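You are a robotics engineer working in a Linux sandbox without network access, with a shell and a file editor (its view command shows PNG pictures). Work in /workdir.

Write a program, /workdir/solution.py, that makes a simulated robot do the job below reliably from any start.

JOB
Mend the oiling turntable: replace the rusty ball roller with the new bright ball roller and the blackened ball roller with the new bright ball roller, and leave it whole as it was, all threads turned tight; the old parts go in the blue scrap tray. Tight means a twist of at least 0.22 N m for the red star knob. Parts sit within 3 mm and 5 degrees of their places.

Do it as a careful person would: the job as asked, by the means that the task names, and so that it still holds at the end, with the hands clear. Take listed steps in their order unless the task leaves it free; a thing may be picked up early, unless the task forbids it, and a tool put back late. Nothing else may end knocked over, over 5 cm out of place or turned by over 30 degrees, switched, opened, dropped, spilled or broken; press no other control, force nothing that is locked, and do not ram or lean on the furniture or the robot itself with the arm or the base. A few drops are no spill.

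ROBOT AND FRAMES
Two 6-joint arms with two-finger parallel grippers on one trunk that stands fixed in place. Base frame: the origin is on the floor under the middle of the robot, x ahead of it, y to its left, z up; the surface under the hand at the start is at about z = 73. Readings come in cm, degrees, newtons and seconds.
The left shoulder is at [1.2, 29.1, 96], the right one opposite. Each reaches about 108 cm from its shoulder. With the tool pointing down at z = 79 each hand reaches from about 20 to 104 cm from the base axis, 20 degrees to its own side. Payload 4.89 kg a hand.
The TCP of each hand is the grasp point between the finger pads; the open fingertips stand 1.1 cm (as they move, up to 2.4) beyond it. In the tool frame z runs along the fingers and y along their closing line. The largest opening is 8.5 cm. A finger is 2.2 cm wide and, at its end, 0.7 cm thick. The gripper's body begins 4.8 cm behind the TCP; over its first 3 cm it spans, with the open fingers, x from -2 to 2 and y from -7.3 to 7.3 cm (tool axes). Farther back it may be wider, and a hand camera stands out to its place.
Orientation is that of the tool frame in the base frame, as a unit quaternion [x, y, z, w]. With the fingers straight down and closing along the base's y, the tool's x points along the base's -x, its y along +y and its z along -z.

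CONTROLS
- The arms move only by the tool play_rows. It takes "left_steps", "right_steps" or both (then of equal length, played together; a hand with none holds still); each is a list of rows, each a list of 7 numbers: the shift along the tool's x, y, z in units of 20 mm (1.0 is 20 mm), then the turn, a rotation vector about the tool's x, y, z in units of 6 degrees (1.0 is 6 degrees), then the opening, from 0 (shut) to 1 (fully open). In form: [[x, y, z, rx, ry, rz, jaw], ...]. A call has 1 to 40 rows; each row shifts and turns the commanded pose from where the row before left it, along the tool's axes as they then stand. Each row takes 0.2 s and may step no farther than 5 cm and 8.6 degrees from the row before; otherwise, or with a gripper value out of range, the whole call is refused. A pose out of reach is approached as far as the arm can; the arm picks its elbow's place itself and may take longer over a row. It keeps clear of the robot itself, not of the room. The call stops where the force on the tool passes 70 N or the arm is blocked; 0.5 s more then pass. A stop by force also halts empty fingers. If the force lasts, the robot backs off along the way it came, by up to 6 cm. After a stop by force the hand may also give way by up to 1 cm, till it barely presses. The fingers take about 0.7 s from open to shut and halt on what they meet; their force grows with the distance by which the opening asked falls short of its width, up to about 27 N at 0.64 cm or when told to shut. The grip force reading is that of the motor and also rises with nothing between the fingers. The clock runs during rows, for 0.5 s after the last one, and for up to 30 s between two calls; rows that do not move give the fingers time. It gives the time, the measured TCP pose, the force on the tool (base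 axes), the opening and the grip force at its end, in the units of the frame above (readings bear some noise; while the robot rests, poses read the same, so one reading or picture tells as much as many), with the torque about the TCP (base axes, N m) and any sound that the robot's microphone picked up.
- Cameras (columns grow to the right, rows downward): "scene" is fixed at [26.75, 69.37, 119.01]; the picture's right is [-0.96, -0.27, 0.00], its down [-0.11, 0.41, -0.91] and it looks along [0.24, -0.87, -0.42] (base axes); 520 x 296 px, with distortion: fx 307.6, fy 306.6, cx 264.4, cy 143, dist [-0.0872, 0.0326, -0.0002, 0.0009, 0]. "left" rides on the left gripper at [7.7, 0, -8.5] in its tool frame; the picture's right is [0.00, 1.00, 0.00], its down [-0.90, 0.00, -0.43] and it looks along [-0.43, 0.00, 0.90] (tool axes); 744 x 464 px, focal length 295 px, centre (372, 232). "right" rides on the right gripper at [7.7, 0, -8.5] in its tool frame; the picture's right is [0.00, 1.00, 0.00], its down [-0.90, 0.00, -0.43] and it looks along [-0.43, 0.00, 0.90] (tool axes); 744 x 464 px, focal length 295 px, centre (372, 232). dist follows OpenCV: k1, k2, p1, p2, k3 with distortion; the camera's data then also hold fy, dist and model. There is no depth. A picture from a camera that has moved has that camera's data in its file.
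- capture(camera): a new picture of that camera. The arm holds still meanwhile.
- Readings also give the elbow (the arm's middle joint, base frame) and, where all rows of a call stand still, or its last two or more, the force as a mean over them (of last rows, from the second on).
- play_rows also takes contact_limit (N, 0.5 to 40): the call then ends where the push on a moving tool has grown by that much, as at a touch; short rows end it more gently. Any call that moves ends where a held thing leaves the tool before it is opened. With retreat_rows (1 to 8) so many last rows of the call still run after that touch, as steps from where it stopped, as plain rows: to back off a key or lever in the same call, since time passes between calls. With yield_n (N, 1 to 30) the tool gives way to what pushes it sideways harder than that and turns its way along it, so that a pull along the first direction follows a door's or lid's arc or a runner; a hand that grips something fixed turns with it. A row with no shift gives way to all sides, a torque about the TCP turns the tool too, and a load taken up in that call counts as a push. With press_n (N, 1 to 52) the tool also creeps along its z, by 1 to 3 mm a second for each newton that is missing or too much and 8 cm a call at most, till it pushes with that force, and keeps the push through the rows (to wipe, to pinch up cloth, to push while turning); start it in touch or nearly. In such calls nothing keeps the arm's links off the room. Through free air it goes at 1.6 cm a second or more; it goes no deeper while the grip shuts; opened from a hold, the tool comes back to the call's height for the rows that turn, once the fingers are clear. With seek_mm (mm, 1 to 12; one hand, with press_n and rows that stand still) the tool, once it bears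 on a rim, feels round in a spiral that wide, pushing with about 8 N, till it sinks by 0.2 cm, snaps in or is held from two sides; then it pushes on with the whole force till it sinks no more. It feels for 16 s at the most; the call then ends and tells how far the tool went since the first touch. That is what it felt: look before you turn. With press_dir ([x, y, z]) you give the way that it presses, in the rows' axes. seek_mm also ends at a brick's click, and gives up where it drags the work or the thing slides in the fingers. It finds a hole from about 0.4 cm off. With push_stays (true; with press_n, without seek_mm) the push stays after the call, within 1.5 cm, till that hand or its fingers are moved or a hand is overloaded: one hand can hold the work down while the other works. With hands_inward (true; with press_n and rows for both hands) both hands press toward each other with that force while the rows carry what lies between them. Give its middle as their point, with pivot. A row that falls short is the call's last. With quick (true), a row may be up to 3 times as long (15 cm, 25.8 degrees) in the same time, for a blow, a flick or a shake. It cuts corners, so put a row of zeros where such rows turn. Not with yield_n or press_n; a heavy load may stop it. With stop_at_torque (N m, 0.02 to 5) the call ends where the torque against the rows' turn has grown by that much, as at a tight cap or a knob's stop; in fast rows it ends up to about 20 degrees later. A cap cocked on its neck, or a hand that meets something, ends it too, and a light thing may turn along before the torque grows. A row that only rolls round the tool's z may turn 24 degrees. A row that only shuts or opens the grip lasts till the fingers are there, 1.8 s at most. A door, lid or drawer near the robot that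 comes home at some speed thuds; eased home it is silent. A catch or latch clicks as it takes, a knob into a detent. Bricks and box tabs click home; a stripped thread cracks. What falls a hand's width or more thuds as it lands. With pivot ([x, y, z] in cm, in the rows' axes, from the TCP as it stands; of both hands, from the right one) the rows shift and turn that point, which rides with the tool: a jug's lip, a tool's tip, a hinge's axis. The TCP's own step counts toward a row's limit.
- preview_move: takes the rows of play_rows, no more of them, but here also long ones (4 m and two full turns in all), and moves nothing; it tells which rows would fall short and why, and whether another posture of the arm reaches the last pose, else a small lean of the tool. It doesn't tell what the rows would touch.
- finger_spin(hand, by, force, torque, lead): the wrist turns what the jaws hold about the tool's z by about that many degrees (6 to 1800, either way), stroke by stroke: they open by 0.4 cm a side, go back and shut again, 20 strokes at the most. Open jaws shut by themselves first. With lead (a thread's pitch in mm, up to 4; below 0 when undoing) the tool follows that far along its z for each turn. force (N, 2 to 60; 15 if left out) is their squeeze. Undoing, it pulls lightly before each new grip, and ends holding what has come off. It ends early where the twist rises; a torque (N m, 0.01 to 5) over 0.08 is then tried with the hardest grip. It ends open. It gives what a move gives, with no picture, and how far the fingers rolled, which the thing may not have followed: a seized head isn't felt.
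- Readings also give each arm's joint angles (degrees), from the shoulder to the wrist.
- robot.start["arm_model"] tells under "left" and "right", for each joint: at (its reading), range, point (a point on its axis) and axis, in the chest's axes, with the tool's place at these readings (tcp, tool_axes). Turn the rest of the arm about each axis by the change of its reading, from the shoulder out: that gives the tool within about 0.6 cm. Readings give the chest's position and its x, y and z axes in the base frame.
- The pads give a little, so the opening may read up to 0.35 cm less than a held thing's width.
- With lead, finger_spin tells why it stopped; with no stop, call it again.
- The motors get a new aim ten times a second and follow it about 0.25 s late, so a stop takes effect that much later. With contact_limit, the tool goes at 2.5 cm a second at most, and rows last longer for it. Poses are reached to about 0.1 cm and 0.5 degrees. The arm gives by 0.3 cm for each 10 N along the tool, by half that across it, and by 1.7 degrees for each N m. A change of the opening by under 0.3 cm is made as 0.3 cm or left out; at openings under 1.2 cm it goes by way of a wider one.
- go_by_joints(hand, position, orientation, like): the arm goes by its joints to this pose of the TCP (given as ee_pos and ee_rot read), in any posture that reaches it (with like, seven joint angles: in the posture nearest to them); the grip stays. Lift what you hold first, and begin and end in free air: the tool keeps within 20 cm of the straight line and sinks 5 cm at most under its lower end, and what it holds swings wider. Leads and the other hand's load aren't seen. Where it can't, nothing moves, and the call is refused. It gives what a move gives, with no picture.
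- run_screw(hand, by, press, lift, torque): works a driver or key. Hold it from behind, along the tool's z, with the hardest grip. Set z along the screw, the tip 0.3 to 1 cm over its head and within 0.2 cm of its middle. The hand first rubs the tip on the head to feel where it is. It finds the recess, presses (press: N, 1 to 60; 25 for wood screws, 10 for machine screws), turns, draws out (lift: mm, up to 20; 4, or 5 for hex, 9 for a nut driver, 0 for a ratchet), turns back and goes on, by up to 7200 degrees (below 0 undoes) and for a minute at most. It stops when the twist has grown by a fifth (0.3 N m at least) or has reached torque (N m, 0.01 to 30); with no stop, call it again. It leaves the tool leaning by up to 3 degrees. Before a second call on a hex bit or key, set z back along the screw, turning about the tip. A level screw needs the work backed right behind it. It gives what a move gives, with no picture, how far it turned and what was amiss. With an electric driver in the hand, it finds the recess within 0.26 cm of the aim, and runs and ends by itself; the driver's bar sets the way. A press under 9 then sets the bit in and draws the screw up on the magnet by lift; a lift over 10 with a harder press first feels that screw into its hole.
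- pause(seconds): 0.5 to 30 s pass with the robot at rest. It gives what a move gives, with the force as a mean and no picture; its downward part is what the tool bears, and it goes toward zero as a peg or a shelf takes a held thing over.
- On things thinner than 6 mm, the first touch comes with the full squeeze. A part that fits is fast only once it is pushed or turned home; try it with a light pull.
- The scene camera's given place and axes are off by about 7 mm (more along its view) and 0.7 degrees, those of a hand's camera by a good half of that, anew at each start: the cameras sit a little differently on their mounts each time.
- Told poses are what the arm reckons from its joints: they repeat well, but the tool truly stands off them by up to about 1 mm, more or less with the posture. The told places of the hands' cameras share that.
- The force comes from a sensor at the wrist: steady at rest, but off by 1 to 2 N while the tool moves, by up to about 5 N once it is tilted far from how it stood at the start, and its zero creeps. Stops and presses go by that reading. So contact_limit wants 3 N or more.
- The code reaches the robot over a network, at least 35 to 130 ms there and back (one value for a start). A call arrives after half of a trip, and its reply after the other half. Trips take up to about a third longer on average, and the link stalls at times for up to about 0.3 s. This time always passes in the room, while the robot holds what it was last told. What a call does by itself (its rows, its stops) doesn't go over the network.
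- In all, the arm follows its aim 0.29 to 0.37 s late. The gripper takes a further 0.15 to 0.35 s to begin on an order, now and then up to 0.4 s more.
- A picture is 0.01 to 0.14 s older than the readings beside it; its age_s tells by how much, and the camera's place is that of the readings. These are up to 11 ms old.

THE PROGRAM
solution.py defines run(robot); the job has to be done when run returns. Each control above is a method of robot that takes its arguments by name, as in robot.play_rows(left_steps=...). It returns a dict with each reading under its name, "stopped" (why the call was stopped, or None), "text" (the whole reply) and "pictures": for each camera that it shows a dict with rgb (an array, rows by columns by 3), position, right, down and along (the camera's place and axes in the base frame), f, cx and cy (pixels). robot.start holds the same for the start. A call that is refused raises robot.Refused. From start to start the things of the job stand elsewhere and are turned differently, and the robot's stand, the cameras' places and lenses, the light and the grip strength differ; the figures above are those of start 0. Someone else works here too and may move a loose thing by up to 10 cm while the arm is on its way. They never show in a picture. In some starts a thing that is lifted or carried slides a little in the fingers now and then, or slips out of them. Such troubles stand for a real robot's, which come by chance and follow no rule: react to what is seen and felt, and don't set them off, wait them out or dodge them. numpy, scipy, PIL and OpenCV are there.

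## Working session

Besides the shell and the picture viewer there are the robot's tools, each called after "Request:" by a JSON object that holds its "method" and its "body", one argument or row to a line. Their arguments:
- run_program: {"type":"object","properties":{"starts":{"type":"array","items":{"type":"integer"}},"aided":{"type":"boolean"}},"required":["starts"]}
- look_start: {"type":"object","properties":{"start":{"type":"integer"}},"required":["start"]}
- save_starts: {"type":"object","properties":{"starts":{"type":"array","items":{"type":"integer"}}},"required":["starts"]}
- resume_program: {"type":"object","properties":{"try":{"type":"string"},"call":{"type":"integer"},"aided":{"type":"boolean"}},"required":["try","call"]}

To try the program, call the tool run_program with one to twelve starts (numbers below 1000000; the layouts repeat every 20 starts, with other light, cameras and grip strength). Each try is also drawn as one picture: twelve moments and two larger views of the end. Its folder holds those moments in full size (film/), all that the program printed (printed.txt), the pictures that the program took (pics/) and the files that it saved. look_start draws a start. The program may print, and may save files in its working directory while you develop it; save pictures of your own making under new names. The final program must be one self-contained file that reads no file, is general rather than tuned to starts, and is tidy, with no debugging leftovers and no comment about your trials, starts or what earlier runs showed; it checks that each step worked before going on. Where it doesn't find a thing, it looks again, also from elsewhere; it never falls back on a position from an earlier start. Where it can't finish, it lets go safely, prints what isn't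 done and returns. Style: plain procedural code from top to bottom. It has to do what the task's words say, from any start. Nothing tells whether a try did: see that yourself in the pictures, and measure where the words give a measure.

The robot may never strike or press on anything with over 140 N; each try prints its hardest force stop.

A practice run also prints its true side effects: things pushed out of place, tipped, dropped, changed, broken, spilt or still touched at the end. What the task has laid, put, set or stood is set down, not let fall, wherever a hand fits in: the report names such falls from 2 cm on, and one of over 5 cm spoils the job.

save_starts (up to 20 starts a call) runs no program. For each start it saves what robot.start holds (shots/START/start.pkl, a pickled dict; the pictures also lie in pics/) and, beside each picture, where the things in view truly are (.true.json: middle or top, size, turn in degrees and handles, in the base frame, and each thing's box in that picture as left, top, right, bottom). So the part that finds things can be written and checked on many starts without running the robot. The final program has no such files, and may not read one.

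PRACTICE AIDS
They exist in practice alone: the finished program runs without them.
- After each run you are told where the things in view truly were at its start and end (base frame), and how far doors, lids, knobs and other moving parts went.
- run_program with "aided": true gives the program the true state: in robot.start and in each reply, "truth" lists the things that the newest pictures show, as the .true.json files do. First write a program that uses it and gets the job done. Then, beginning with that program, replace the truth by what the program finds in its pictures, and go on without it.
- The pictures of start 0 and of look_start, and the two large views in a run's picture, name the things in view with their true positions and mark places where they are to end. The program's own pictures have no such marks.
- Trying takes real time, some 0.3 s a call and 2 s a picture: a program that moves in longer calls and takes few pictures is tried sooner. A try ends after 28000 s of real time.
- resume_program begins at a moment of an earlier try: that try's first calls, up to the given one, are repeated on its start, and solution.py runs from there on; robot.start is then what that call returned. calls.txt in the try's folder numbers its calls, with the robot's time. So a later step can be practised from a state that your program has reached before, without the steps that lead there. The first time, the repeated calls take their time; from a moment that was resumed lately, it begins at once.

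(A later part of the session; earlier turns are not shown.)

```bash
cd /workdir; cat src/e_find.py src/e_roller.py
```

```text
# ---------------------------------------------------------------- finding things

def survey(job, shift=0.0):
    """Pictures of the whole bench."""
    rise(job, 26)
    set_opening(job, FULL_GAP)
    views = []
    for x, y, z, yaw, pitch in ((40, 16, 38, 0, 5), (44, 30, 38, 0, -15), (30, 17, 35, 0, -15), (44, 0, 38, 0, -15),
                                (38, -27, 36, 0, -10), (28, -18, 35, 0, 5), (33, -14, 32, -90, 0), (33, -42, 32, 90, 0)):
        turn_to(job, yaw, pitch)
        move(job, np.array([x + shift, y + 2 * shift, z]) - hand_axes(yaw, pitch) @ CAMERA)
        views.append(look(job))
    return views


def views_of(job, place, height=16.0, yaw=0.0):
    """Two pictures of a place from above, a hand's width apart."""
    rise(job)
    turn_to(job, yaw)
    job.opening = FULL_GAP
    ahead, left = hand_axes(yaw)[:2, :2].T * [[-1], [1]]
    spots = [place[:2] + 2.5 * ahead + aside * left for aside in (6, -3)]
    views = []
    for spot in sorted(spots, key=lambda spot: np.linalg.norm(spot - tcp(job)[:2])):
        move(job, np.r_[spot, height])
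        views.append(look(job))
    return views


def pockets(job):
    return circle(np.radians(job.pocket_angle + 72 * np.arange(5)), np.r_[job.stud[:2], SEAT['roller']], POCKET_CIRCLE)


def spot_part(job, views, name, xs, ys, feet, enough=0.3):
    """The place in an area that shows an upright part's rings and colour best, if any does so well enough."""
    part, cell = PARTS[name], xs[1] - xs[0]
    inner, outer, face_height = part.face
    pad = int(outer / cell)
    radii = np.hypot(*np.mgrid[-pad:pad + 1, -pad:pad + 1]) * cell
    band = ((radii > inner) & (radii < outer)).astype(np.float32)
    allowed = np.ones((len(xs), len(ys)), bool)
    for place in others(job, name):
        allowed &= np.linalg.norm(plane(xs, ys, 0)[..., :2] - place[:2], axis=2) > 2.0
    best, best_score = None, 0.0
    for foot in feet:
        face = plane(xs, ys, foot + face_height)
        total = count = 0
        for view in views:
            seen = in_sight(job, view, face)
            coloured = cv2.filter2D(np.float32(shows(job, view, face, part.colour)), -1, band / band.sum())
            total = total + seen * np.minimum(coloured / 0.6, 1) ** 2 * rings_map(job, view, xs, ys, part.rings, foot)
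            count = count + seen
        score = allowed * total / np.maximum(count, min(2, len(views)))
        i, j = np.unravel_index(score.argmax(), score.shape)
        if score[i, j] > best_score:
            best, best_score = np.array([xs[i], ys[j], foot]), score[i, j]
    log(job, '   spot', name, best, 'score', float(best_score))  # dev
    return best if best_score > enough else None


def others(job, name):
    """The places of everything that could be taken for this part."""
    if name in ('knob', 'disc'):
        return []
    taken = [foot for other, foot in job.places.items() if other != name and (other == 'washer' or 'roller' in other)]
    return taken + list(pockets(job)[job.sound])


def spot_anywhere(job, views, name):
    cell = 0.3 if name == 'disc' else 0.15
    return spot_part(job, views, name, np.arange(16, 70, cell), np.arange(-52, 42, cell), (0, 0.6))


def look_closely(job, name, near, yaw):
    """A part's exact place, if it is within 2 cm of a point. Notes the axis of a roller that has fallen over."""
    part, is_roller = PARTS[name], 'roller' in name
    views = views_of(job, near, 20 if name == 'disc' else 16, yaw)
    xs, ys = (v + np.arange(-2, 2, 0.2 if name == 'disc' else 0.08) for v in near[:2])
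    feet = max(near[2], 0) + np.array([-0.6, -0.3, 0, 0.3, 0.6])
    foot = spot_part(job, views, name, xs, ys, feet[feet > -0.2], 0.66 if is_roller else 0.3)
    job.poles.pop(name, None)
    if foot is None and is_roller:
        middle = spot_roller(job, views, name, near, 0, 0.1)
        if middle is None:
            return None
        views += views_of(job, middle, 16, yaw - 90 if yaw > -45 else yaw + 90)
        for span in (1.4, 0.6):
            score, middle, pole = roller_pose(job, views, name, middle, span, span, directions(1000))
        log(job, '   pose', float(score), middle, pole)  # dev
        if score < 0.15:
            return None
        foot = middle - FLANGE * UP
        if pole[2] < np.cos(np.radians(12)):
            job.poles[name] = pole
            return foot
    if foot is not None and name == 'disc':
        job.cone_angle = cone_angle(job, views, foot)
    return None if foot is None else fit_rings(job, views, part.rings, foot, 1.0)[0]


def guesses(job, name):
    """Where a part may be, and from which side to look: where it was last, round about, anywhere on the bench."""
    last = job.places[name]
    yield last, 0
    for yaw in (0, 80, -90):
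        views = views_of(job, last, 26 if name == 'disc' else 22, yaw)
        xs, ys = (v + np.arange(-14, 14, 0.2 if name == 'disc' else 0.12) for v in last[:2])
        yield spot_part(job, views, name, xs, ys, np.arange(0, 9.1, 0.5)), yaw
        if 'roller' in name:
            yield spot_roller(job, views, name, last, 14, 0.13), yaw
    for shift in (0, 4):
        views = survey(job, shift)
        yield spot_anywhere(job, views, name), 0
        if 'roller' in name:
            yield spot_roller(job, views, name, np.array([45, -5]), 40, 0.08), 0


def follow_turntable(job, name, foot):
    """A part that is found as high as its seat, but elsewhere, shows that the whole turntable has been moved."""
    shift = (foot - job.stud) * [1, 1, 0]
    if name in SEAT and abs(foot[2] - SEAT[name]) < 0.3 and np.linalg.norm(shift) > 0.6:
        job.places.update({other: place + shift for other, place in job.places.items()
                           if other in SEAT and other != name and place[2] > SEAT['bush']})
        job.stud = job.stud + shift


def find(job, name):
    for near, yaw in guesses(job, name):
        foot = None if near is None else look_closely(job, name, near, yaw)
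        if foot is not None:
            job.places[name] = foot
            follow_turntable(job, name, foot)
            log(job, 'FOUND', name, foot, job.poles.get(name, ''), true(job, name))  # dev
            return foot
    raise Unfinished(f'the {name} is nowhere to be seen')


def cone_angle(job, views, foot):
    """The direction of one of the disc's three cones."""
    angles = np.radians(np.arange(360))
    points = circle(angles, foot + 2 * UP, 7.5)[None]
    yellow = sum(shows(job, view, points, 'yellow')[0] for view in views)
    return np.degrees(np.angle(np.sum(yellow * np.exp(3j * angles)))) / 3


def spot_tray(job, views):
    """Of the patches that all pictures see blue at the height of the tray's rim, the one most like the tray."""
    xs, ys = np.arange(14, 72, 0.2), np.arange(-50, 50, 0.2)
    rim = plane(xs, ys, 3.0)
    seen = [in_sight(job, view, rim) for view in views]
    blue = sum(shows(job, view, rim, 'blue') & sight for view, sight in zip(views, seen))
    labels, _ = ndimage.label(ndimage.binary_fill_holes((blue > 0) & (blue > 0.75 * sum(seen))))
    patches = []
    for label in 1 + np.flatnonzero(np.bincount(labels.ravel())[1:] > 600):
        middle, sides, angle = cv2.minAreaRect(rim[labels == label][:, :2].astype(np.float32))
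        log(job, 'tray', np.array(middle), np.array(sides), float(angle), true(job, 'blue scrap'))  # dev
        turn = Rotation.from_euler('z', angle + 90 * (sides[1] > sides[0]), degrees=True).as_matrix()
        patches.append(SimpleNamespace(middle=np.array(middle), axes=turn[:2, :2], misfit=abs(np.sort(sides) - [10, 13]).max()))
    return min(patches, key=lambda patch: patch.misfit, default=None)


def find_tray(job):
    """Look at the tray from above until it is seen whole."""
    for height, yaw in ((22, 0), (22, 0), (28, -90), (28, 80), (28, 0)):
        tray = spot_tray(job, views_of(job, job.tray.middle, height, yaw))
        job.tray = tray or spot_tray(job, survey(job)) or job.tray
        if tray and tray.misfit < 1.4:
            return
    raise Unfinished('the blue tray is nowhere to be seen')


def read_base(job):
    """Measure the bare base, and tell the colour of the roller in each pocket (None if there is none)."""
    views = views_of(job, job.stud, 19)
    try:
        job.stud = measure(job, views, BASE_RINGS, job.stud, 2)
    except Mishap:
        job.stud = best_rings(job, views_of(job, job.stud, 28), BASE_RINGS[:1], job.stud, 12, 0.25)[0]
        views = views_of(job, job.stud, 19)
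        job.stud = measure(job, views, BASE_RINGS, job.stud, 2)
    xs, ys = (v + np.arange(-7.5, 7.5, 0.1) for v in job.stud[:2])
    filled, empty = (np.mean([rings_map(job, view, xs, ys, rings, SEAT['roller']) for view in views], 0)
                     for rings in (ROLLER['rings'], POCKET_RINGS))
    turns = job.pocket_angle + np.arange(-36, 36, 0.25)
    spots = (circle(np.radians(turns[:, None] + 72 * np.arange(5)), 7.5, POCKET_CIRCLE)[..., :2] / 0.1).transpose(2, 0, 1)
    filled, empty = (ndimage.map_coordinates(score, spots, order=1) for score in (filled, empty))
    best = (np.maximum(filled, 0.8 * empty)).sum(1).argmax()
    job.pocket_angle = turns[best]
    colours = []
    for pocket, score in zip(pockets(job), filled[best]):
        face = np.stack([circle(np.linspace(0, 6.2, 30), pocket + [0, 0, 2.35], radius) for radius in (0.9, 1.05, 1.2)])
        votes = {colour: sum(shows(job, view, face, colour).sum() for view in views) for colour in ('steel', 'rust', 'soot')}
        colours.append(max(votes, key=votes.get) if score > 0.4 else None)
        log(job, '   pocket', pocket, 'score', float(score), {k: int(v) for k, v in votes.items()}, np.median(tints(sample(views[0].image, project(job, views[0], face))).reshape(-1, 3), 0) - job.grey)  # dev
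    log(job, 'BASE', job.stud, float(job.pocket_angle), colours, true(job, 'base'))  # dev
    return colours


# ---------------------------------------------------------------- getting to know the scene

def fit_mount(job, views):
    """Solve for the camera's mount and the stud's place from the knob's hole and the disc's rim."""
    marks = [(radius, SEAT[name] + height) for name in ('knob', 'disc') for radius, height in PARTS[name].rings[:1]]
    spreads = np.r_[0.4, 0.4, 0.4, 0.007, 0.007, 0.007, 1, 1, 0.02, 0.02]
    guess = np.r_[np.zeros(6), job.stud[:2], 0, 0]

    def model(numbers):
        camera = SimpleNamespace(mount=numbers[:6], bench=job.bench)
        middles = numbers[6:8], numbers[6:8] + numbers[8:]
        return camera, [(np.r_[middle, height], radius) for middle, (radius, height) in zip(middles, marks)]

    def middles_seen(numbers):
        camera, rings = model(numbers)
        return np.ravel([[project(camera, view, middle) for middle, _ in rings] for view in views])

    found = np.ravel([[project(job, view, best_rings(job, [view], [mark], job.stud, 2.2, cell)[0] + [0, 0, mark[1]])
                       for mark, cell in zip(marks, (0.05, 0.15))] for view in views])
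    rough = least_squares(lambda trial: np.r_[4 * soften(middles_seen(trial) - found, 4), (trial - guess) / spreads], guess).x
    numbers, share = fit_edges(views, model, rough, spreads, (6, 3, 1.5))
    job.mount, job.stud = numbers[:6], np.r_[numbers[6:8], 0]
    log(job, 'mount', numbers[:3], numbers[3:6] * 100, 'stud', job.stud, 'disc', numbers[8:], 'bench', float(job.bench), 'share', float(share), true(job, 'base'))  # dev
    return share > 0.55


def calibrate(job):
    """Find the camera's true place by looking at the turntable from all sides, and the bench's height by touch."""
    move(job, job.stud + [0, 0, 24])
    views = []
    for yaw, aside in ((90, 5), (0, -5), (-90, 5), (-170, -5)):
        turn_to(job, yaw)
        for place in sorted([job.stud + [0, 0, 15], job.stud + [-1, 0, 22] + aside * hand_axes(yaw)[:, 1]],
                            key=lambda place: np.linalg.norm(place - tcp(job))):
            go(job, place)
            views.append(look(job))
    if not fit_mount(job, views):
        return False
    go(job, job.stud + [0, 0, CLEAR])
    turn_to(job, 0)
    set_opening(job, 0)
    on_knob = job.stud + [0, 0, SEAT['knob'] + PARTS['knob'].top + fingertip(0) - 0.03]
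    go(job, on_knob + [0, 0, 1.5])
    higher = lower(job, on_knob - [0, 0, 1.5], 3, 0.1) - 1.5
    if not job.last['stopped']:
        return False
    job.bench += higher
    rise(job)
    if not fit_mount(job, views):
        return False
    job.places.update({name: job.stud + [0, 0, SEAT[name]] for name in ('knob', 'washer', 'disc')})
    job.cone_angle = job.first_cone_angle = cone_angle(job, views, job.places['disc'])
    return True


def get_bearings(job):
    park_right_hand(job)
    for shift in (0, 4, -4):
        views = survey(job, shift)
        job.grey = np.nanmedian([bare_bench(job, view)[1] for view in views], 0)
        job.stud, score = best_rings(job, views[:6], [(9.5, SEAT['disc'] + 1.14)], np.array([48, -5, 0]), 35, 0.4)
        log(job, 'turntable', job.stud, float(score), 'grey', job.grey)  # dev
        if score < 0.15 or not calibrate(job):
            continue
        job.tray = spot_tray(job, views)
        for name in ('first new roller', 'second new roller'):
            job.places.pop(name, None)
            foot = spot_anywhere(job, views, name)
            if foot is not None:
                job.places[name] = foot
        if job.tray and len(job.places) == 5:
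            find_tray(job)
            map_bench(job, views)
            return
    raise Unfinished('the turntable, the tray and both new rollers were not all found')



# ---------------------------------------------------------------- a roller in any attitude

def directions(count):
    """Unit vectors spread evenly over the sphere."""
    up, around = np.linspace(-1, 1, count), 2.39996 * np.arange(count)
    return np.c_[np.sqrt(1 - up ** 2) * np.cos(around), np.sqrt(1 - up ** 2) * np.sin(around), up]


def roller_outlines(poles, eye, has_ball):
    """For each direction of a roller's axis, the short strokes that outline it for an eye in this direction.

    Returns their middles, counted from the middle of the flange, and their extents (zero where hidden).
    """
    pole = poles[:, None]
    side = np.cross(pole, eye) + 1e-9
    lean, facing = np.linalg.norm(side, axis=2, keepdims=True), pole @ eye[:, None]
    side, front = side / lean, np.cross(side / lean, pole)
    angles = np.linspace(0, 2 * np.pi, 40, endpoint=False)[:, None]
    cos, sin = np.cos(angles), np.sin(angles)
    cap = facing + 0.33 * lean * sin
    points, strokes = [], []
    for radius, height, seen in ((0.71, 2.45, cap > 0.15), (1.4, 2.22, (sin > 0) | (cap > 0)),
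                                 (1.4, 1.2, (sin > 0) | (facing < 0) & ((abs(cos) > 0.79) | (lean < 0.25))),
                                 (1.1, 0.0, (facing < 0) | (lean * sin > 0.25 * facing))):
        points.append(height * pole + radius * (cos * side + sin * front))
        strokes.append(seen * radius * angles[1] * (cos * front - sin * side))
    heights = np.arange(0.1, 2.2, 0.2)[:, None]
    for sign in (-1, 1):
        points.append(heights * pole + sign * np.where(heights > 1.2, 1.4, 1.1) * side)
        strokes.append(((heights > 1.2) | ((1.2 - heights) * lean > 0.87 * facing)) * 0.3 * pole)
    arc, crown = np.linspace(-0.9, 0.9, 9)[:, None], np.cross(eye, side)
    points.append(1.95 * pole + 0.85 * (np.cos(arc) * crown + np.sin(arc) * side))
    seen = has_ball & (lean * np.cos(arc) > 0.59) & (facing > -0.3)
    strokes.append(seen * 0.38 * (np.cos(arc) * side - np.sin(arc) * crown))
    return np.concatenate(points, 1) - FLANGE * pole, np.concatenate(strokes, 1)


def sharp_edges(job, view, xs, ys, height):
    """For each of twelve directions, how much a sharp edge running that way stands out at each place on a level."""
    cell = xs[1] - xs[0]
    level = np.log(np.maximum(sample(view.image, project(job, view, plane(xs, ys, height))), 0) + 20)
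    level -= cv2.GaussianBlur(level, (0, 0), 0.15 / cell)
    gx, gy = cv2.Sobel(level, -1, 0, 1), cv2.Sobel(level, -1, 1, 0)
    across = np.dstack([((gy * np.cos(way) - gx * np.sin(way)) ** 2).sum(2) for way in np.arange(12) * np.pi / 12])
    strength = np.float32(across / (across + (4.8 * cell) ** 2))
    return cv2.GaussianBlur(strength, (0, 0), 0.04 / cell) - cv2.GaussianBlur(strength, (0, 0), 0.5 / cell)


def outline_scores(job, view, name, poles, middles, cell):
    """How well the picture's edges follow a roller's outline, for each axis and each of some close-lying middles."""
    centre, camera = middles.mean(0), view.position - [0, 0, job.bench]
    eye = (camera - centre) / np.linalg.norm(camera - centre)
    points, strokes = (v[..., :2] - v[..., 2:] * eye[:2] / eye[2] for v in roller_outlines(poles, eye, 'new' in name))
    lengths = np.linalg.norm(strokes, axis=2)
    weights = np.float32(lengths / np.sqrt(18 * lengths.sum(1, keepdims=True)))
    ways = np.rint(np.arctan2(strokes[..., 1], strokes[..., 0]) * 12 / np.pi).astype(int) % 12
    spots = (camera + (middles - camera) * (centre[2] - camera[2]) / (middles[:, 2:] - camera[2]))[:, :2]
    spot_cells = np.rint((spots - spots.min(0)) / cell).astype(int)
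    pad = int(abs(points).max() / cell) + 4
    xs, ys = (low + cell * np.arange(-pad, count + pad + 1) for low, count in zip(spots.min(0), spot_cells.max(0)))
    edges = np.moveaxis(sharp_edges(job, view, xs, ys, centre[2]), 2, 0).copy()
    shifted = np.lib.stride_tricks.sliding_window_view(edges, spot_cells.max(0) + 1, (1, 2))
    return np.array([np.tensordot(weight[weight > 0], shifted[way, i, j][weight > 0], 1)[tuple(spot_cells.T)]
                     for weight, way, (i, j) in zip(weights, ways, np.rint(points / cell + pad).astype(int).swapaxes(1, 2))])


def roller_pose(job, views, name, near, span, depth, poles):
    """The best score, flange middle and axis for a roller within span of a point and depth of its height."""
    cell = 0.07 if span < 1 else 0.12
    steps = np.arange(-span, span, cell)
    middles = np.concatenate([plane(near[0] + steps, near[1] + steps, height)
                              for height in np.arange(max(near[2] - depth, 0.8), near[2] + depth, 2.5 * cell)])
    views = [view for view in views if in_sight(job, view, near[None, None]).all()]
    if len(views) < 2:
        return 0.0, near, UP
    around = circle(np.arange(8) * np.pi / 4, 0, 0.8)
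    colours = ('steel', 'soot') if 'new' in name else (PARTS[name].colour,)
    coloured = np.mean([sum(shows(job, view, middles + shift, colour) for colour in colours)
                        for view in views for shift in around], 0).ravel()
    trust, middles = np.clip(4 * coloured - 1, 0, 1), middles.reshape(-1, 3)
    for place in others(job, name):
        trust *= np.linalg.norm(middles[:, :2] - place[:2], axis=1) > 2.0
    if trust.max() < 0.5:
        return 0.0, near, UP
    profile = np.array([(1.1, 0), (1.4, 1.2), (1.4, 2.22), (0.4, 2.7) if 'new' in name else (0.71, 2.45)]) - [0, FLANGE]
    resting = (np.c_[np.sqrt(1 - poles[:, 2] ** 2), -poles[:, 2]] @ profile.T).max(1, keepdims=True)
    trust = trust * np.where(abs(middles[:, 2] - resting) < 0.22, 1.0, 0.78)  # most end up on the bench itself
    score = trust * np.mean([outline_scores(job, view, name, poles, middles, cell) for view in views], 0)
    i, j = np.unravel_index(score.argmax(), score.shape)
    return score[i, j], middles[j], poles[i]


def spot_roller(job, views, name, near, span, enough):
    """Search an area for a roller that may lie any way. Returns the middle of its flange, or None."""
    shifts = 5.0 * np.arange(-(span // 5), span // 5 + 1)
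    rough = [roller_pose(job, views, name, tile, 2.6, 2.1, directions(250))
             for tile in plane(near[0] + shifts, near[1] + shifts, 2.9).reshape(-1, 3)]
    fine = [roller_pose(job, views, name, middle, 0.7, 0.7, directions(1000))
            for _, middle, _ in sorted(rough, key=lambda found: -found[0])[:4]]
    log(job, '   rough', [(round(float(a), 2), b.round(1).tolist()) for a, b, c in fine])  # dev
    score, middle, _ = max(fine, key=lambda found: found[0])
    return middle if score > enough else None
```

```bash
cd /workdir; cat src/f_handle.py src/g_steps.py src/z_run.py
```

```text
# ---------------------------------------------------------------- taking and placing parts

def hold(job, name, foot):
    """Note how a part that stands upright at this place lies in the hand."""
    job.held = SimpleNamespace(name=name, offset=axes(job).T @ (foot - tcp(job)), pitch=job.pitch, upright=True)
    check_hold(job, just_gripped=True)


def close_on(job, name):
    set_opening(job, 0)
    log(job, 'closed', name, feel(job))  # dev
    if abs(gap(job) - PARTS[name].width) > 0.45:
        raise Mishap(f'the fingers did not close on the {name}')


def hand_for(job, foot):
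    """Where the TCP has to be for the held part to stand at this place."""
    return foot - hand_axes(job.yaw, job.pitch) @ job.held.offset


def take(job, name):
    """Grip a part that has just been found, with a last look from right above it."""
    part, foot = PARTS[name], job.places[name]
    turn_to(job, *choose_attitude(job, name, foot + part.grip * UP, np.zeros(3), all_round((0, 12, -12))))
    job.opening = part.width + 1.6
    go(job, np.r_[foot[:2], CLEAR])
    job.blocked_yaws.append(job.yaw)
    if lower(job, foot + (part.grip + (5.5 if name == 'disc' else 3.5)) * UP, 4, 0.5) > 0.5:
        raise Mishap(f'the hand met something above the {name}')
    foot = job.places[name] = measure(job, [look(job)], part.rings, foot)
    settle(job, foot + (part.grip + 1.6) * UP, 0.09)
    if name == 'washer' and foot[2] < SEAT['washer'] - 0.5:
        touching = foot + fingertip(job.opening) * UP
        if lower(job, touching - 0.5 * UP, 3, 0.15) > 0.75:
            raise Mishap('a finger came down on the washer')
        foot[2] = tcp(job)[2] - fingertip(gap(job))
        go(job, foot + (fingertip(part.width) + 0.05) * UP)
    elif lower(job, foot + part.grip * UP, 5) > 0.4:
        raise Mishap(f'a finger met something beside the {name}')
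    close_on(job, name)
    job.blocked_yaws.pop()
    hold(job, name, foot)


def check_hold(job, just_gripped=False):
    """See how the part lies in the fingers. One that seems to have moved toward the camera's side has slid down."""
    name, part = job.held.name, PARTS[job.held.name]
    view = look(job)
    if not job.held.upright:
        return view
    expected = in_hand(job, view, job.held.offset)
    foot, score = best_rings(job, [view], part.rings, expected, 1.2, 0.12 if name == 'disc' else 0.06)
    foot, _, share = fit_rings(job, [view], part.rings, foot)
    fixed = foot  # dev
    aside = (foot - expected) @ view.axes[:, 0]
    if aside > 0.08 and not just_gripped:
        sight = foot + [0, 0, part.rings[-1][1]] - in_hand(job, view, CAMERA)
        foot = fit_rings(job, [view], part.rings, foot - sight * aside / (sight @ view.axes[:, 0]))[0]
    loose, lean, loose_share = fit_rings(job, [view], part.rings, foot, 1.0, 0.0, 5.0)  # dev
    job.held.offset = job.held.offset + view.axes.T @ (foot - expected)
    log(job, 'HOLD', name, 'score', float(score), 'fixed', view.axes.T @ (fixed - expected), float(share), 'loose', view.axes.T @ (loose - foot), float(lean), float(loose_share), 'offset', job.held.offset, true_offset(job, view), 'SLID' if aside > 0.08 and not just_gripped else '')  # dev
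    return view


def let_go(job):
    name = job.held.name
    job.places[name] = tcp(job) + axes(job) @ job.held.offset
    set_opening(job, PARTS[name].width + 1.4)
    log(job, 'let go', name, job.places[name], feel(job))  # dev


def carry_to(job, foot, liked=None):
    """Carry the held part over a place and turn the hand so that it has room there."""
    carry(job, foot)
    attitudes = all_round([job.held.pitch], job.yaw if liked is None else liked)
    if job.held.name != 'disc':
        turn_to(job, *choose_attitude(job, job.held.name, foot, job.held.offset, attitudes))
    go(job, np.r_[hand_for(job, foot)[:2], tcp(job)[2]])


def set_down(job, foot):
    """Lower the held part until it stands, and let go of it. A spot that proves to be taken is marked on the map."""
    name, goal = job.held.name, hand_for(job, foot)
    lower(job, goal + (3.0 if name == 'disc' else 2.0) * UP, 5, 0.5)
    high = lower(job, goal - UP, 3, 0.3) - 1
    if high > 0.8:
        high = lower(job, goal - UP, 6, 0.3) - 1
    log(job, 'set down', name, float(high), feel(job))  # dev
    if high > (0.9 if name == 'disc' else 1.5):
        job.heights[distances(foot) < 2.5] = np.ceil(high)
        raise Mishap(f'the {name} met something on its way down')
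    let_go(job)


def put_aside(job):
    """Stand what the hand holds on a free spot, and open the hand."""
    if job.held:
        spot = free_spot(job, job.held.name, PARTS[job.held.name].radius + 4)
        carry_to(job, spot)
        set_down(job, spot)
    elif job.opening == 0:
        set_opening(job, min(gap(job) + 1.5, FULL_GAP))
    rise(job)


def take_fallen(job, name, lean):
    """Grip a roller that lies or leans, across its flange or, where there is no room for that, by its ends.

    With lean, the hand comes from the side of the ball if it can. Returns the pitch at which
    the roller would stand upright in the hand (None if held by its ends) and the hand's yaw from its axis.
    """
    width, middle, pole = PARTS[name].width, job.places[name] + FLANGE * UP, job.poles[name]
    tilt, toward = np.degrees([np.arccos(pole[2]), np.arctan2(pole[1], pole[0])])
    attitudes = [(toward + 180 * k, 0.0, 0.35 - 0.02 * (k % 2 == 0)) for k in range(-2, 2)]
    if lean:
        attitudes += [(toward + 180 * k, np.clip(tilt if k % 2 else -tilt, *PITCH_RANGE), 0.0) for k in range(-2, 2)]
    if abs(tilt - 90) < 22:
        attitudes += [(toward + 180 * k + 90, 0.0, 0.55) for k in range(-2, 2)]
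    attitudes = [(yaw, pitch, dislike + 0.0002 * abs(yaw)) for yaw, pitch, dislike in attitudes if -215 < yaw < 145]
    yaw, pitch = choose_attitude(job, name, middle, (fingertip(width) - 0.6) * UP, attitudes, 0.9)
    side = round(np.cos(np.radians(yaw - toward)))
    along = hand_axes(yaw, pitch)[:, 2]
    goal = middle - (side == 0) * 0.3 * pole - (fingertip(width) - 0.6) * along
    turn_to(job, yaw, pitch)
    job.opening = width + 1.6
    go(job, np.r_[(goal - 2.5 * along)[:2], CLEAR])
    job.blocked_yaws.append(yaw)
    if lower(job, goal - 2.5 * along, 4, 0.5) > 0.4 or lower(job, goal, 3, 0.3) > 0.45:
        raise Mishap(f'a finger met something beside the {name}')
    close_on(job, name)
    job.blocked_yaws.pop()
    job.held = SimpleNamespace(name=name, offset=axes(job).T @ (middle - tcp(job)) + FLANGE * UP, pitch=0.0, upright=False)
    go(job, goal - 1.5 * along + UP, 0.7)
    job.pitch = 0.0
    go(job, tcp(job) + 2 * UP, 0.7)
    return pitch + side * tilt if side else None, yaw - toward


def stand_up(job, name):
    """Set a fallen roller on its foot by leaning the hand over, or else lay it where there is room for that."""
    upright, turn = take_fallen(job, name, lean=True)
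    can_stand = upright is not None and abs(upright - np.clip(upright, *PITCH_RANGE)) < 22
    if upright is not None:
        job.held.pitch = np.clip(upright if can_stand else upright - 90 * np.sign(upright), *PITCH_RANGE)
    job.held.offset -= FLANGE * (UP + UP @ hand_axes(0, job.held.pitch))
    spot = free_spot(job, name, 11)
    if can_stand:
        carry_to(job, spot)
    else:
        carry(job, spot)
        leans = [(yaw, PITCH_RANGE[0], 0.002 * abs(yaw)) for yaw in YAWS if (yaw + turn + 170) % 360 <= 270]
        yaw, _ = choose_attitude(job, name, spot + 2.6 * UP, np.zeros(3), leans)
        turn_to(job, (yaw + turn + 170) % 360 - 170, job.held.pitch)
        go(job, np.r_[hand_for(job, spot)[:2], tcp(job)[2]])
    set_down(job, spot)


def bring(job, name, is_there, put, pick_up=take):
    """Move a part until a look shows that it is where it belongs."""
    job.blocked_yaws = []
    for _ in range(12):
        try:
            put_aside(job)
            if is_there(find(job, name)):
                return
            if name in job.poles and 'new' in name:
                stand_up(job, name)
            else:
                pick_up(job, name)
                put()
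        except Mishap as mishap:
            print(f'Trying again: {mishap}.')
            log(job, 'MISHAP', mishap, feel(job))  # dev
    raise Unfinished(f'the {name} could not be brought to its place')


def nudges(step):
    """Small shifts to try, nearest first, when a part misses its seat."""
    yield np.zeros(3)
    for radius, count in ((step, 6), (2 * step, 10)):
        yield from circle(np.arange(count) * 2 * np.pi * (count // 2 + 1 if count > 6 else 1) / count + np.pi, 0, radius)


def fit_onto(job, seat, rim, step, deep, pushes=()):
    """Lower the held part into its seat. It first has to pass a rim this much higher, and counts as in below deep."""
    for nudge in nudges(step):
        goal = hand_for(job, seat) + nudge
        settle(job, goal + [0, 0, rim + 0.4])
        high = lower(job, goal - [0, 0, 0.3], 3.5, 0.15) - 0.3
        log(job, 'fit', job.held.name, 'nudge', nudge, 'high', float(high), feel(job))  # dev
        for push in pushes:
            if 0.15 < high < rim + 0.1:
                play(job, [np.zeros(6)] * 5, press_n=push, press_dir=[*map(float, -UP @ axes(job))])
                high = tcp(job)[2] - goal[2]
                log(job, 'pushed', push, 'high', float(high), feel(job))  # dev
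        if high < deep:
            return
        go(job, tcp(job) + [0, 0, 0.5])
    raise Mishap(f'the {job.held.name} does not go onto its seat')

# ---------------------------------------------------------------- the knob's thread

def regrip_knob(job, height, wrist_angle):
    """Open, wind the wrist back, and grip the knob again where the camera sees it."""
    part = PARTS['knob']
    set_opening(job, part.width + 1.4)
    roll(job, wrist(job) - wrist_angle)
    job.stud = measure(job, [look(job)], part.rings, job.stud + [0, 0, height]) * [1, 1, 0]
    settle(job, job.stud + [0, 0, height + part.grip], 0.1)
    close_on(job, 'knob')


def knob_is_caught(job):
    """Pull lightly: a knob that is on its thread keeps the hand from rising."""
    here = tcp(job)
    move(job, here + 1.2 * UP, 0.07, contact_limit=3)
    log(job, 'pull', float(tcp(job)[2] - here[2]), feel(job))  # dev
    return tcp(job)[2] < here[2] + 0.25


def unscrew(job, name):
    """Take the knob, turning it off the stud if it is on it."""
    foot = job.places[name]
    if np.linalg.norm((foot - job.stud)[:2]) > 0.6 or foot[2] < SEAT[name] - 0.5:
        return take(job, name)
    height = foot[2] if foot[2] > SEAT[name] + 0.2 else SEAT[name]
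    job.opening = PARTS[name].width + 1.4
    go(job, np.r_[job.stud[:2], CLEAR])
    lower(job, job.stud + [0, 0, height + PARTS[name].grip], 5)
    regrip_knob(job, height, -165)
    if height == SEAT[name]:
        play(job, [[0, 0, 0, 0, 0, -1]] * 8, press_n=8)  # the push keeps the base from turning along
        log(job, 'broke', feel(job))  # dev
    for _ in range(14):
        if not knob_is_caught(job):
            return hold(job, name, job.stud + [0, 0, tcp(job)[2] - PARTS[name].grip])
        if wrist(job) > 0:
            regrip_knob(job, height, -165)
        before = wrist(job)
        roll(job, before - 165, THREAD * (before - 165) / 360, stop_at_torque=0.2)
        log(job, 'undone', feel(job))  # dev
        height = min(height + THREAD * (wrist(job) - before) / 360, STUD_TOP)
    raise Unfinished('the knob does not come off')


def start_thread(job):
    """Set the held knob on the stud and turn it under a light push until it has caught."""
    for nudge in nudges(0.1):
        rise(job, STUD_TOP + 1.2 + PARTS['knob'].grip)
        turn_to(job, heading(job) + 160 - wrist(job), job.held.pitch)
        go(job, tcp(job))
        check_hold(job)
        goal = hand_for(job, job.stud + [0, 0, STUD_TOP]) + nudge
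        settle(job, goal + [0, 0, 0.4])
        high = lower(job, goal - [0, 0, 0.6], 3, 0.1) - 0.6
        log(job, 'knob on', float(high), feel(job))  # dev
        roll(job, 320, press_n=4, pivot=[*map(float, job.held.offset)])
        log(job, 'knob turned', feel(job))  # dev
        height = tcp(job)[2] - job.held.offset[2]
        if knob_is_caught(job):
            job.held = None
            return height
    raise Mishap('the knob does not catch its thread')


def wind(job, rows, step, twist):
    """Turn the knob clockwise, pushing down so that the base stays put. Returns whether it came to bear this twist."""
    play(job, [[0, 0, 0, 0, 0, step / 6]] * rows, press_n=8, stop_at_torque=twist)
    log(job, 'wind', twist, feel(job))  # dev
    return 'torque' in (job.last['stopped'] or '')


def run_down(job, height):
    """Turn the knob down, stroke by stroke, until it meets the washer."""
    for _ in range(14):
        regrip_knob(job, height, 160)
        if wind(job, 40, 8, 0.11) and height < SEAT['knob'] + 0.35:
            return
        height = max(height - THREAD * (160 - wrist(job)) / 360, SEAT['knob'])
    raise Unfinished('the knob does not run down its thread')


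def tighten(job):
    """Twist the seated knob slowly, until a fresh grip meets the full twist almost at once."""
    twist, met = 1.35 * TIGHT, False
    for attempt in range(10):
        regrip_knob(job, SEAT['knob'], 60 + 25 * (attempt % 3))
        play(job, [np.zeros(6)] * 4, press_n=8, push_stays=True)
        before, met_before = wrist(job), met
        met = wind(job, 20, 1.5, twist)
        if met and met_before and before - wrist(job) < 12:
            job.twist = twist
            break
        if not met and attempt > 1:
            twist = max(twist - 0.02, 1.1 * TIGHT)
    set_opening(job, PARTS['knob'].width + 1.4)
    if job.twist < TIGHT:
        raise Unfinished('the knob does not come tight')


# ---------------------------------------------------------------- the steps of the job

def on_stud(job, foot, name, slack=0.25):
    return np.linalg.norm((foot - job.stud)[:2]) < 0.3 and abs(foot[2] - SEAT[name]) < slack


def park(job, name, pick_up=take):
    """Stand a part of the turntable on the bench, keeping the best spot free for the disc."""
    def is_there(foot):
        clear = name == 'disc' or np.linalg.norm((foot - disc_spot)[:2]) > 13
        return clear and foot[2] < 0.3 and np.linalg.norm((foot - job.stud)[:2]) > 10 + PARTS[name].radius - 1

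    def put():
        spot = free_spot(job, name, 12) if name == 'disc' else free_spot(job, name, 7.5, disc_spot)
        if name != 'disc':
            carry(job, tcp(job))
            turn_to(job, 0, job.held.pitch)
        carry_to(job, spot)
        check_hold(job)
        set_down(job, spot)

    disc_spot = free_spot(job, 'disc', 12)
    bring(job, name, is_there, put, pick_up)


def identify_rollers(job):
    for _ in range(3):
        colours = read_base(job)
        if colours.count('rust') == 1 and colours.count('soot') == 1:
            job.sound = [k for k, colour in enumerate(colours) if colour not in ('rust', 'soot')]
            job.worn = {'rusty roller': colours.index('rust'), 'blackened roller': colours.index('soot')}
            job.places.update({name: pockets(job)[k] for name, k in job.worn.items()})
            return
        job.stud = job.stud + [0.5, 0.5, 0]
    raise Unfinished('the worn rollers could not be told from the sound ones')


def scrap(job, name):
    """Stand a worn roller in the tray."""
    def is_there(foot):
        return foot[2] < 1.0 and (tray_offsets(job, foot) < [6, 4.5]).all()

    def pick_up(job, name):
        find_tray(job)
        if name in job.poles:
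            take_fallen(job, name, lean=False)
        else:
            take(job, name)

    def put():
        spots = [np.r_[job.tray.middle + side * job.tray.axes[:, 0], 0.4] for side in (2.2, -2.2, 3.9, -3.9)]
        inside = [foot for other, foot in job.places.items() if other != name and is_there(foot)]
        spot = max(spots, key=lambda spot: min([4.0] + [np.linalg.norm((spot - foot)[:2]) for foot in inside]))
        carry_to(job, spot)
        view = check_hold(job)
        floor = np.stack([circle(np.linspace(0, 6.2, 30), spot, radius) for radius in (0.7, 1.6, 2.4)])
        seen = in_sight(job, view, floor)
        blue = shows(job, view, floor, 'blue')[seen]
        log(job, 'tray floor', int(seen.sum()), float(blue.mean()))  # dev
        if blue.mean() < 0.6:
            raise Mishap('the tray is not where it was')
        set_down(job, spot)

    bring(job, name, is_there, put, pick_up)


def fit_roller(job, name, number):
    """Stand a new roller in the pocket with this number."""
    def is_there(foot):
        off = foot - pockets(job)[number]
        return name not in job.poles and np.linalg.norm(off[:2]) < 0.35 and abs(off[2]) < 0.3

    def put():
        carry_to(job, pockets(job)[number])
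        go(job, hand_for(job, pockets(job)[number] + [0, 0, 6]))
        seat = measure(job, [check_hold(job)], POCKET_RINGS, pockets(job)[number])
        fit_onto(job, seat, 1.2, 0.15, 0.6, (8, 14))
        let_go(job)

    read_base(job)
    bring(job, name, is_there, put)


def replace_roller(job, worn, new):
    scrap(job, worn)
    fit_roller(job, new, job.worn[worn])


def bush_in_disc(job, view):
    """The place of the bush's foot in the held disc, and how far it has been pushed up."""
    hanging = in_hand(job, view, job.held.offset) - [0, 0, 1.65]
    foot, score = best_rings(job, [view], BUSH_RINGS, hanging, 0.2, 0.04, hanging[2] + np.arange(-0.2, 2.2, 0.1))
    log(job, 'bush', foot - hanging, float(score), true(job, 'bush'))  # dev
    if score < 0.2:
        raise Unfinished('the bush is not in the disc')
    if foot[2] - hanging[2] > 0.25:
        return foot, foot[2] - hanging[2]
    return measure(job, [view], BUSH_RINGS, hanging, 0.4), 0.0


def thread_disc(job):
    """Lower the disc until its bush has taken the stud, feeling round if the bush rides up on it."""
    view = check_hold(job)
    goal = in_hand(job, view, np.zeros(3)) + job.stud + [0, 0, STUD_TOP] - bush_in_disc(job, view)[0]
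    settle(job, goal + [0, 0, 0.4], 0.05)
    lower(job, goal - [0, 0, 0.7], 4, 0.15)
    for radius in (0, 0.1, 0.2, 0.3):
        if radius:
            path = goal - [0, 0, 0.7] + circle(np.linspace(0, 4 * np.pi, 30), 0, np.linspace(radius - 0.1, radius, 30)[:, None])
            path = np.vstack([tcp(job), path, goal - [0, 0, 0.7]])
            play(job, [np.r_[axes(job).T @ shift / 2, 0, 0, 0] for shift in np.diff(path, axis=0)], contact_limit=3)
        if bush_in_disc(job, look(job))[1] == 0:
            return
    raise Mishap('the bush does not take the stud')


def fit_disc(job):
    def pick_up(job, name):
        if read_base(job) != ['steel'] * 5:
            raise Unfinished('the base does not hold five bright rollers')
        take(job, name)

    def put():
        carry(job, job.stud)
        turn_to(job, job.yaw + (job.first_cone_angle - job.cone_angle + 60) % 120 - 60, job.held.pitch)
        go(job, tcp(job))
        thread_disc(job)
        home = np.r_[tcp(job)[:2], hand_for(job, job.stud + [0, 0, SEAT['disc']])[2]]
        high = lower(job, home - [0, 0, 0.4], 4, 0.3) - 0.4
        log(job, 'disc down', float(high), feel(job))  # dev
        let_go(job)

    bring(job, 'disc', lambda foot: on_stud(job, foot, 'disc'), put, pick_up)


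def fit_washer(job):
    def put():
        carry_to(job, job.stud + [0, 0, SEAT['washer']], 0)
        go(job, hand_for(job, job.stud + [0, 0, STUD_TOP + 4.5]))
        job.stud = measure(job, [check_hold(job)], BUSH_RINGS, job.stud + [0, 0, SEAT['bush']]) * [1, 1, 0]
        fit_onto(job, job.stud + [0, 0, SEAT['washer']], STUD_TOP - SEAT['washer'], 0.12, 0.8)
        let_go(job)

    bring(job, 'washer', lambda foot: on_stud(job, foot, 'washer'), put)


def fit_knob(job):
    def put():
        carry_to(job, job.stud + [0, 0, STUD_TOP], 0)
        go(job, hand_for(job, job.stud + [0, 0, STUD_TOP + 4.5]))
        washer = measure(job, [check_hold(job)], PARTS['washer'].rings, job.stud + [0, 0, SEAT['washer']])
        job.stud = washer * [1, 1, 0]
        run_down(job, start_thread(job))
        job.places['knob'] = job.stud + [0, 0, SEAT['knob']]
        tighten(job)

    bring(job, 'knob', lambda foot: job.twist >= TIGHT and on_stud(job, foot, 'knob'), put, unscrew)


def run(robot):
    job = SimpleNamespace(robot=robot, last=robot.start, opening=FULL_GAP, yaw=0.0, pitch=0.0, held=None,
                          bench=73.0, mount=np.zeros(6), places={}, poles={}, blocked_yaws=[], pocket_angle=0.0, sound=[], twist=0.0)
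    job.calls = 0  # dev
    steps = [('find the things of the job', get_bearings),
             ('take off the knob', park, 'knob', unscrew),
             ('take off the washer', park, 'washer'),
             ('take off the disc', park, 'disc'),
             ('find the worn rollers', identify_rollers),
             ('replace the rusty roller', replace_roller, 'rusty roller', 'first new roller'),
             ('replace the blackened roller', replace_roller, 'blackened roller', 'second new roller'),
             ('put back the disc', fit_disc),
             ('put back the washer', fit_washer),
             ('screw the knob tight', fit_knob)]
    try:
        while steps:
            log(job, '=====', steps[0][0], 'real %.0f' % (time.time() - T0))  # dev
            steps[0][1](job, *steps[0][2:])
            steps.pop(0)
        print(f'The turntable is mended; the knob took a twist of at least {job.twist:.2f} N m.')
    except (Mishap, Unfinished, robot.Refused) as reason:
        print(f'Stopped because {reason}. Not done: ' + '; '.join(step[0] for step in steps) + '.')
        log(job, 'GAVE UP', reason)  # dev
    try:
        put_aside(job)
        rise(job, 24)
    except (Mishap, Unfinished, robot.Refused) as reason:
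        print(f'The hand could not be cleared because {reason}.')
    log(job, 'END real %.0f' % (time.time() - T0))  # dev
```

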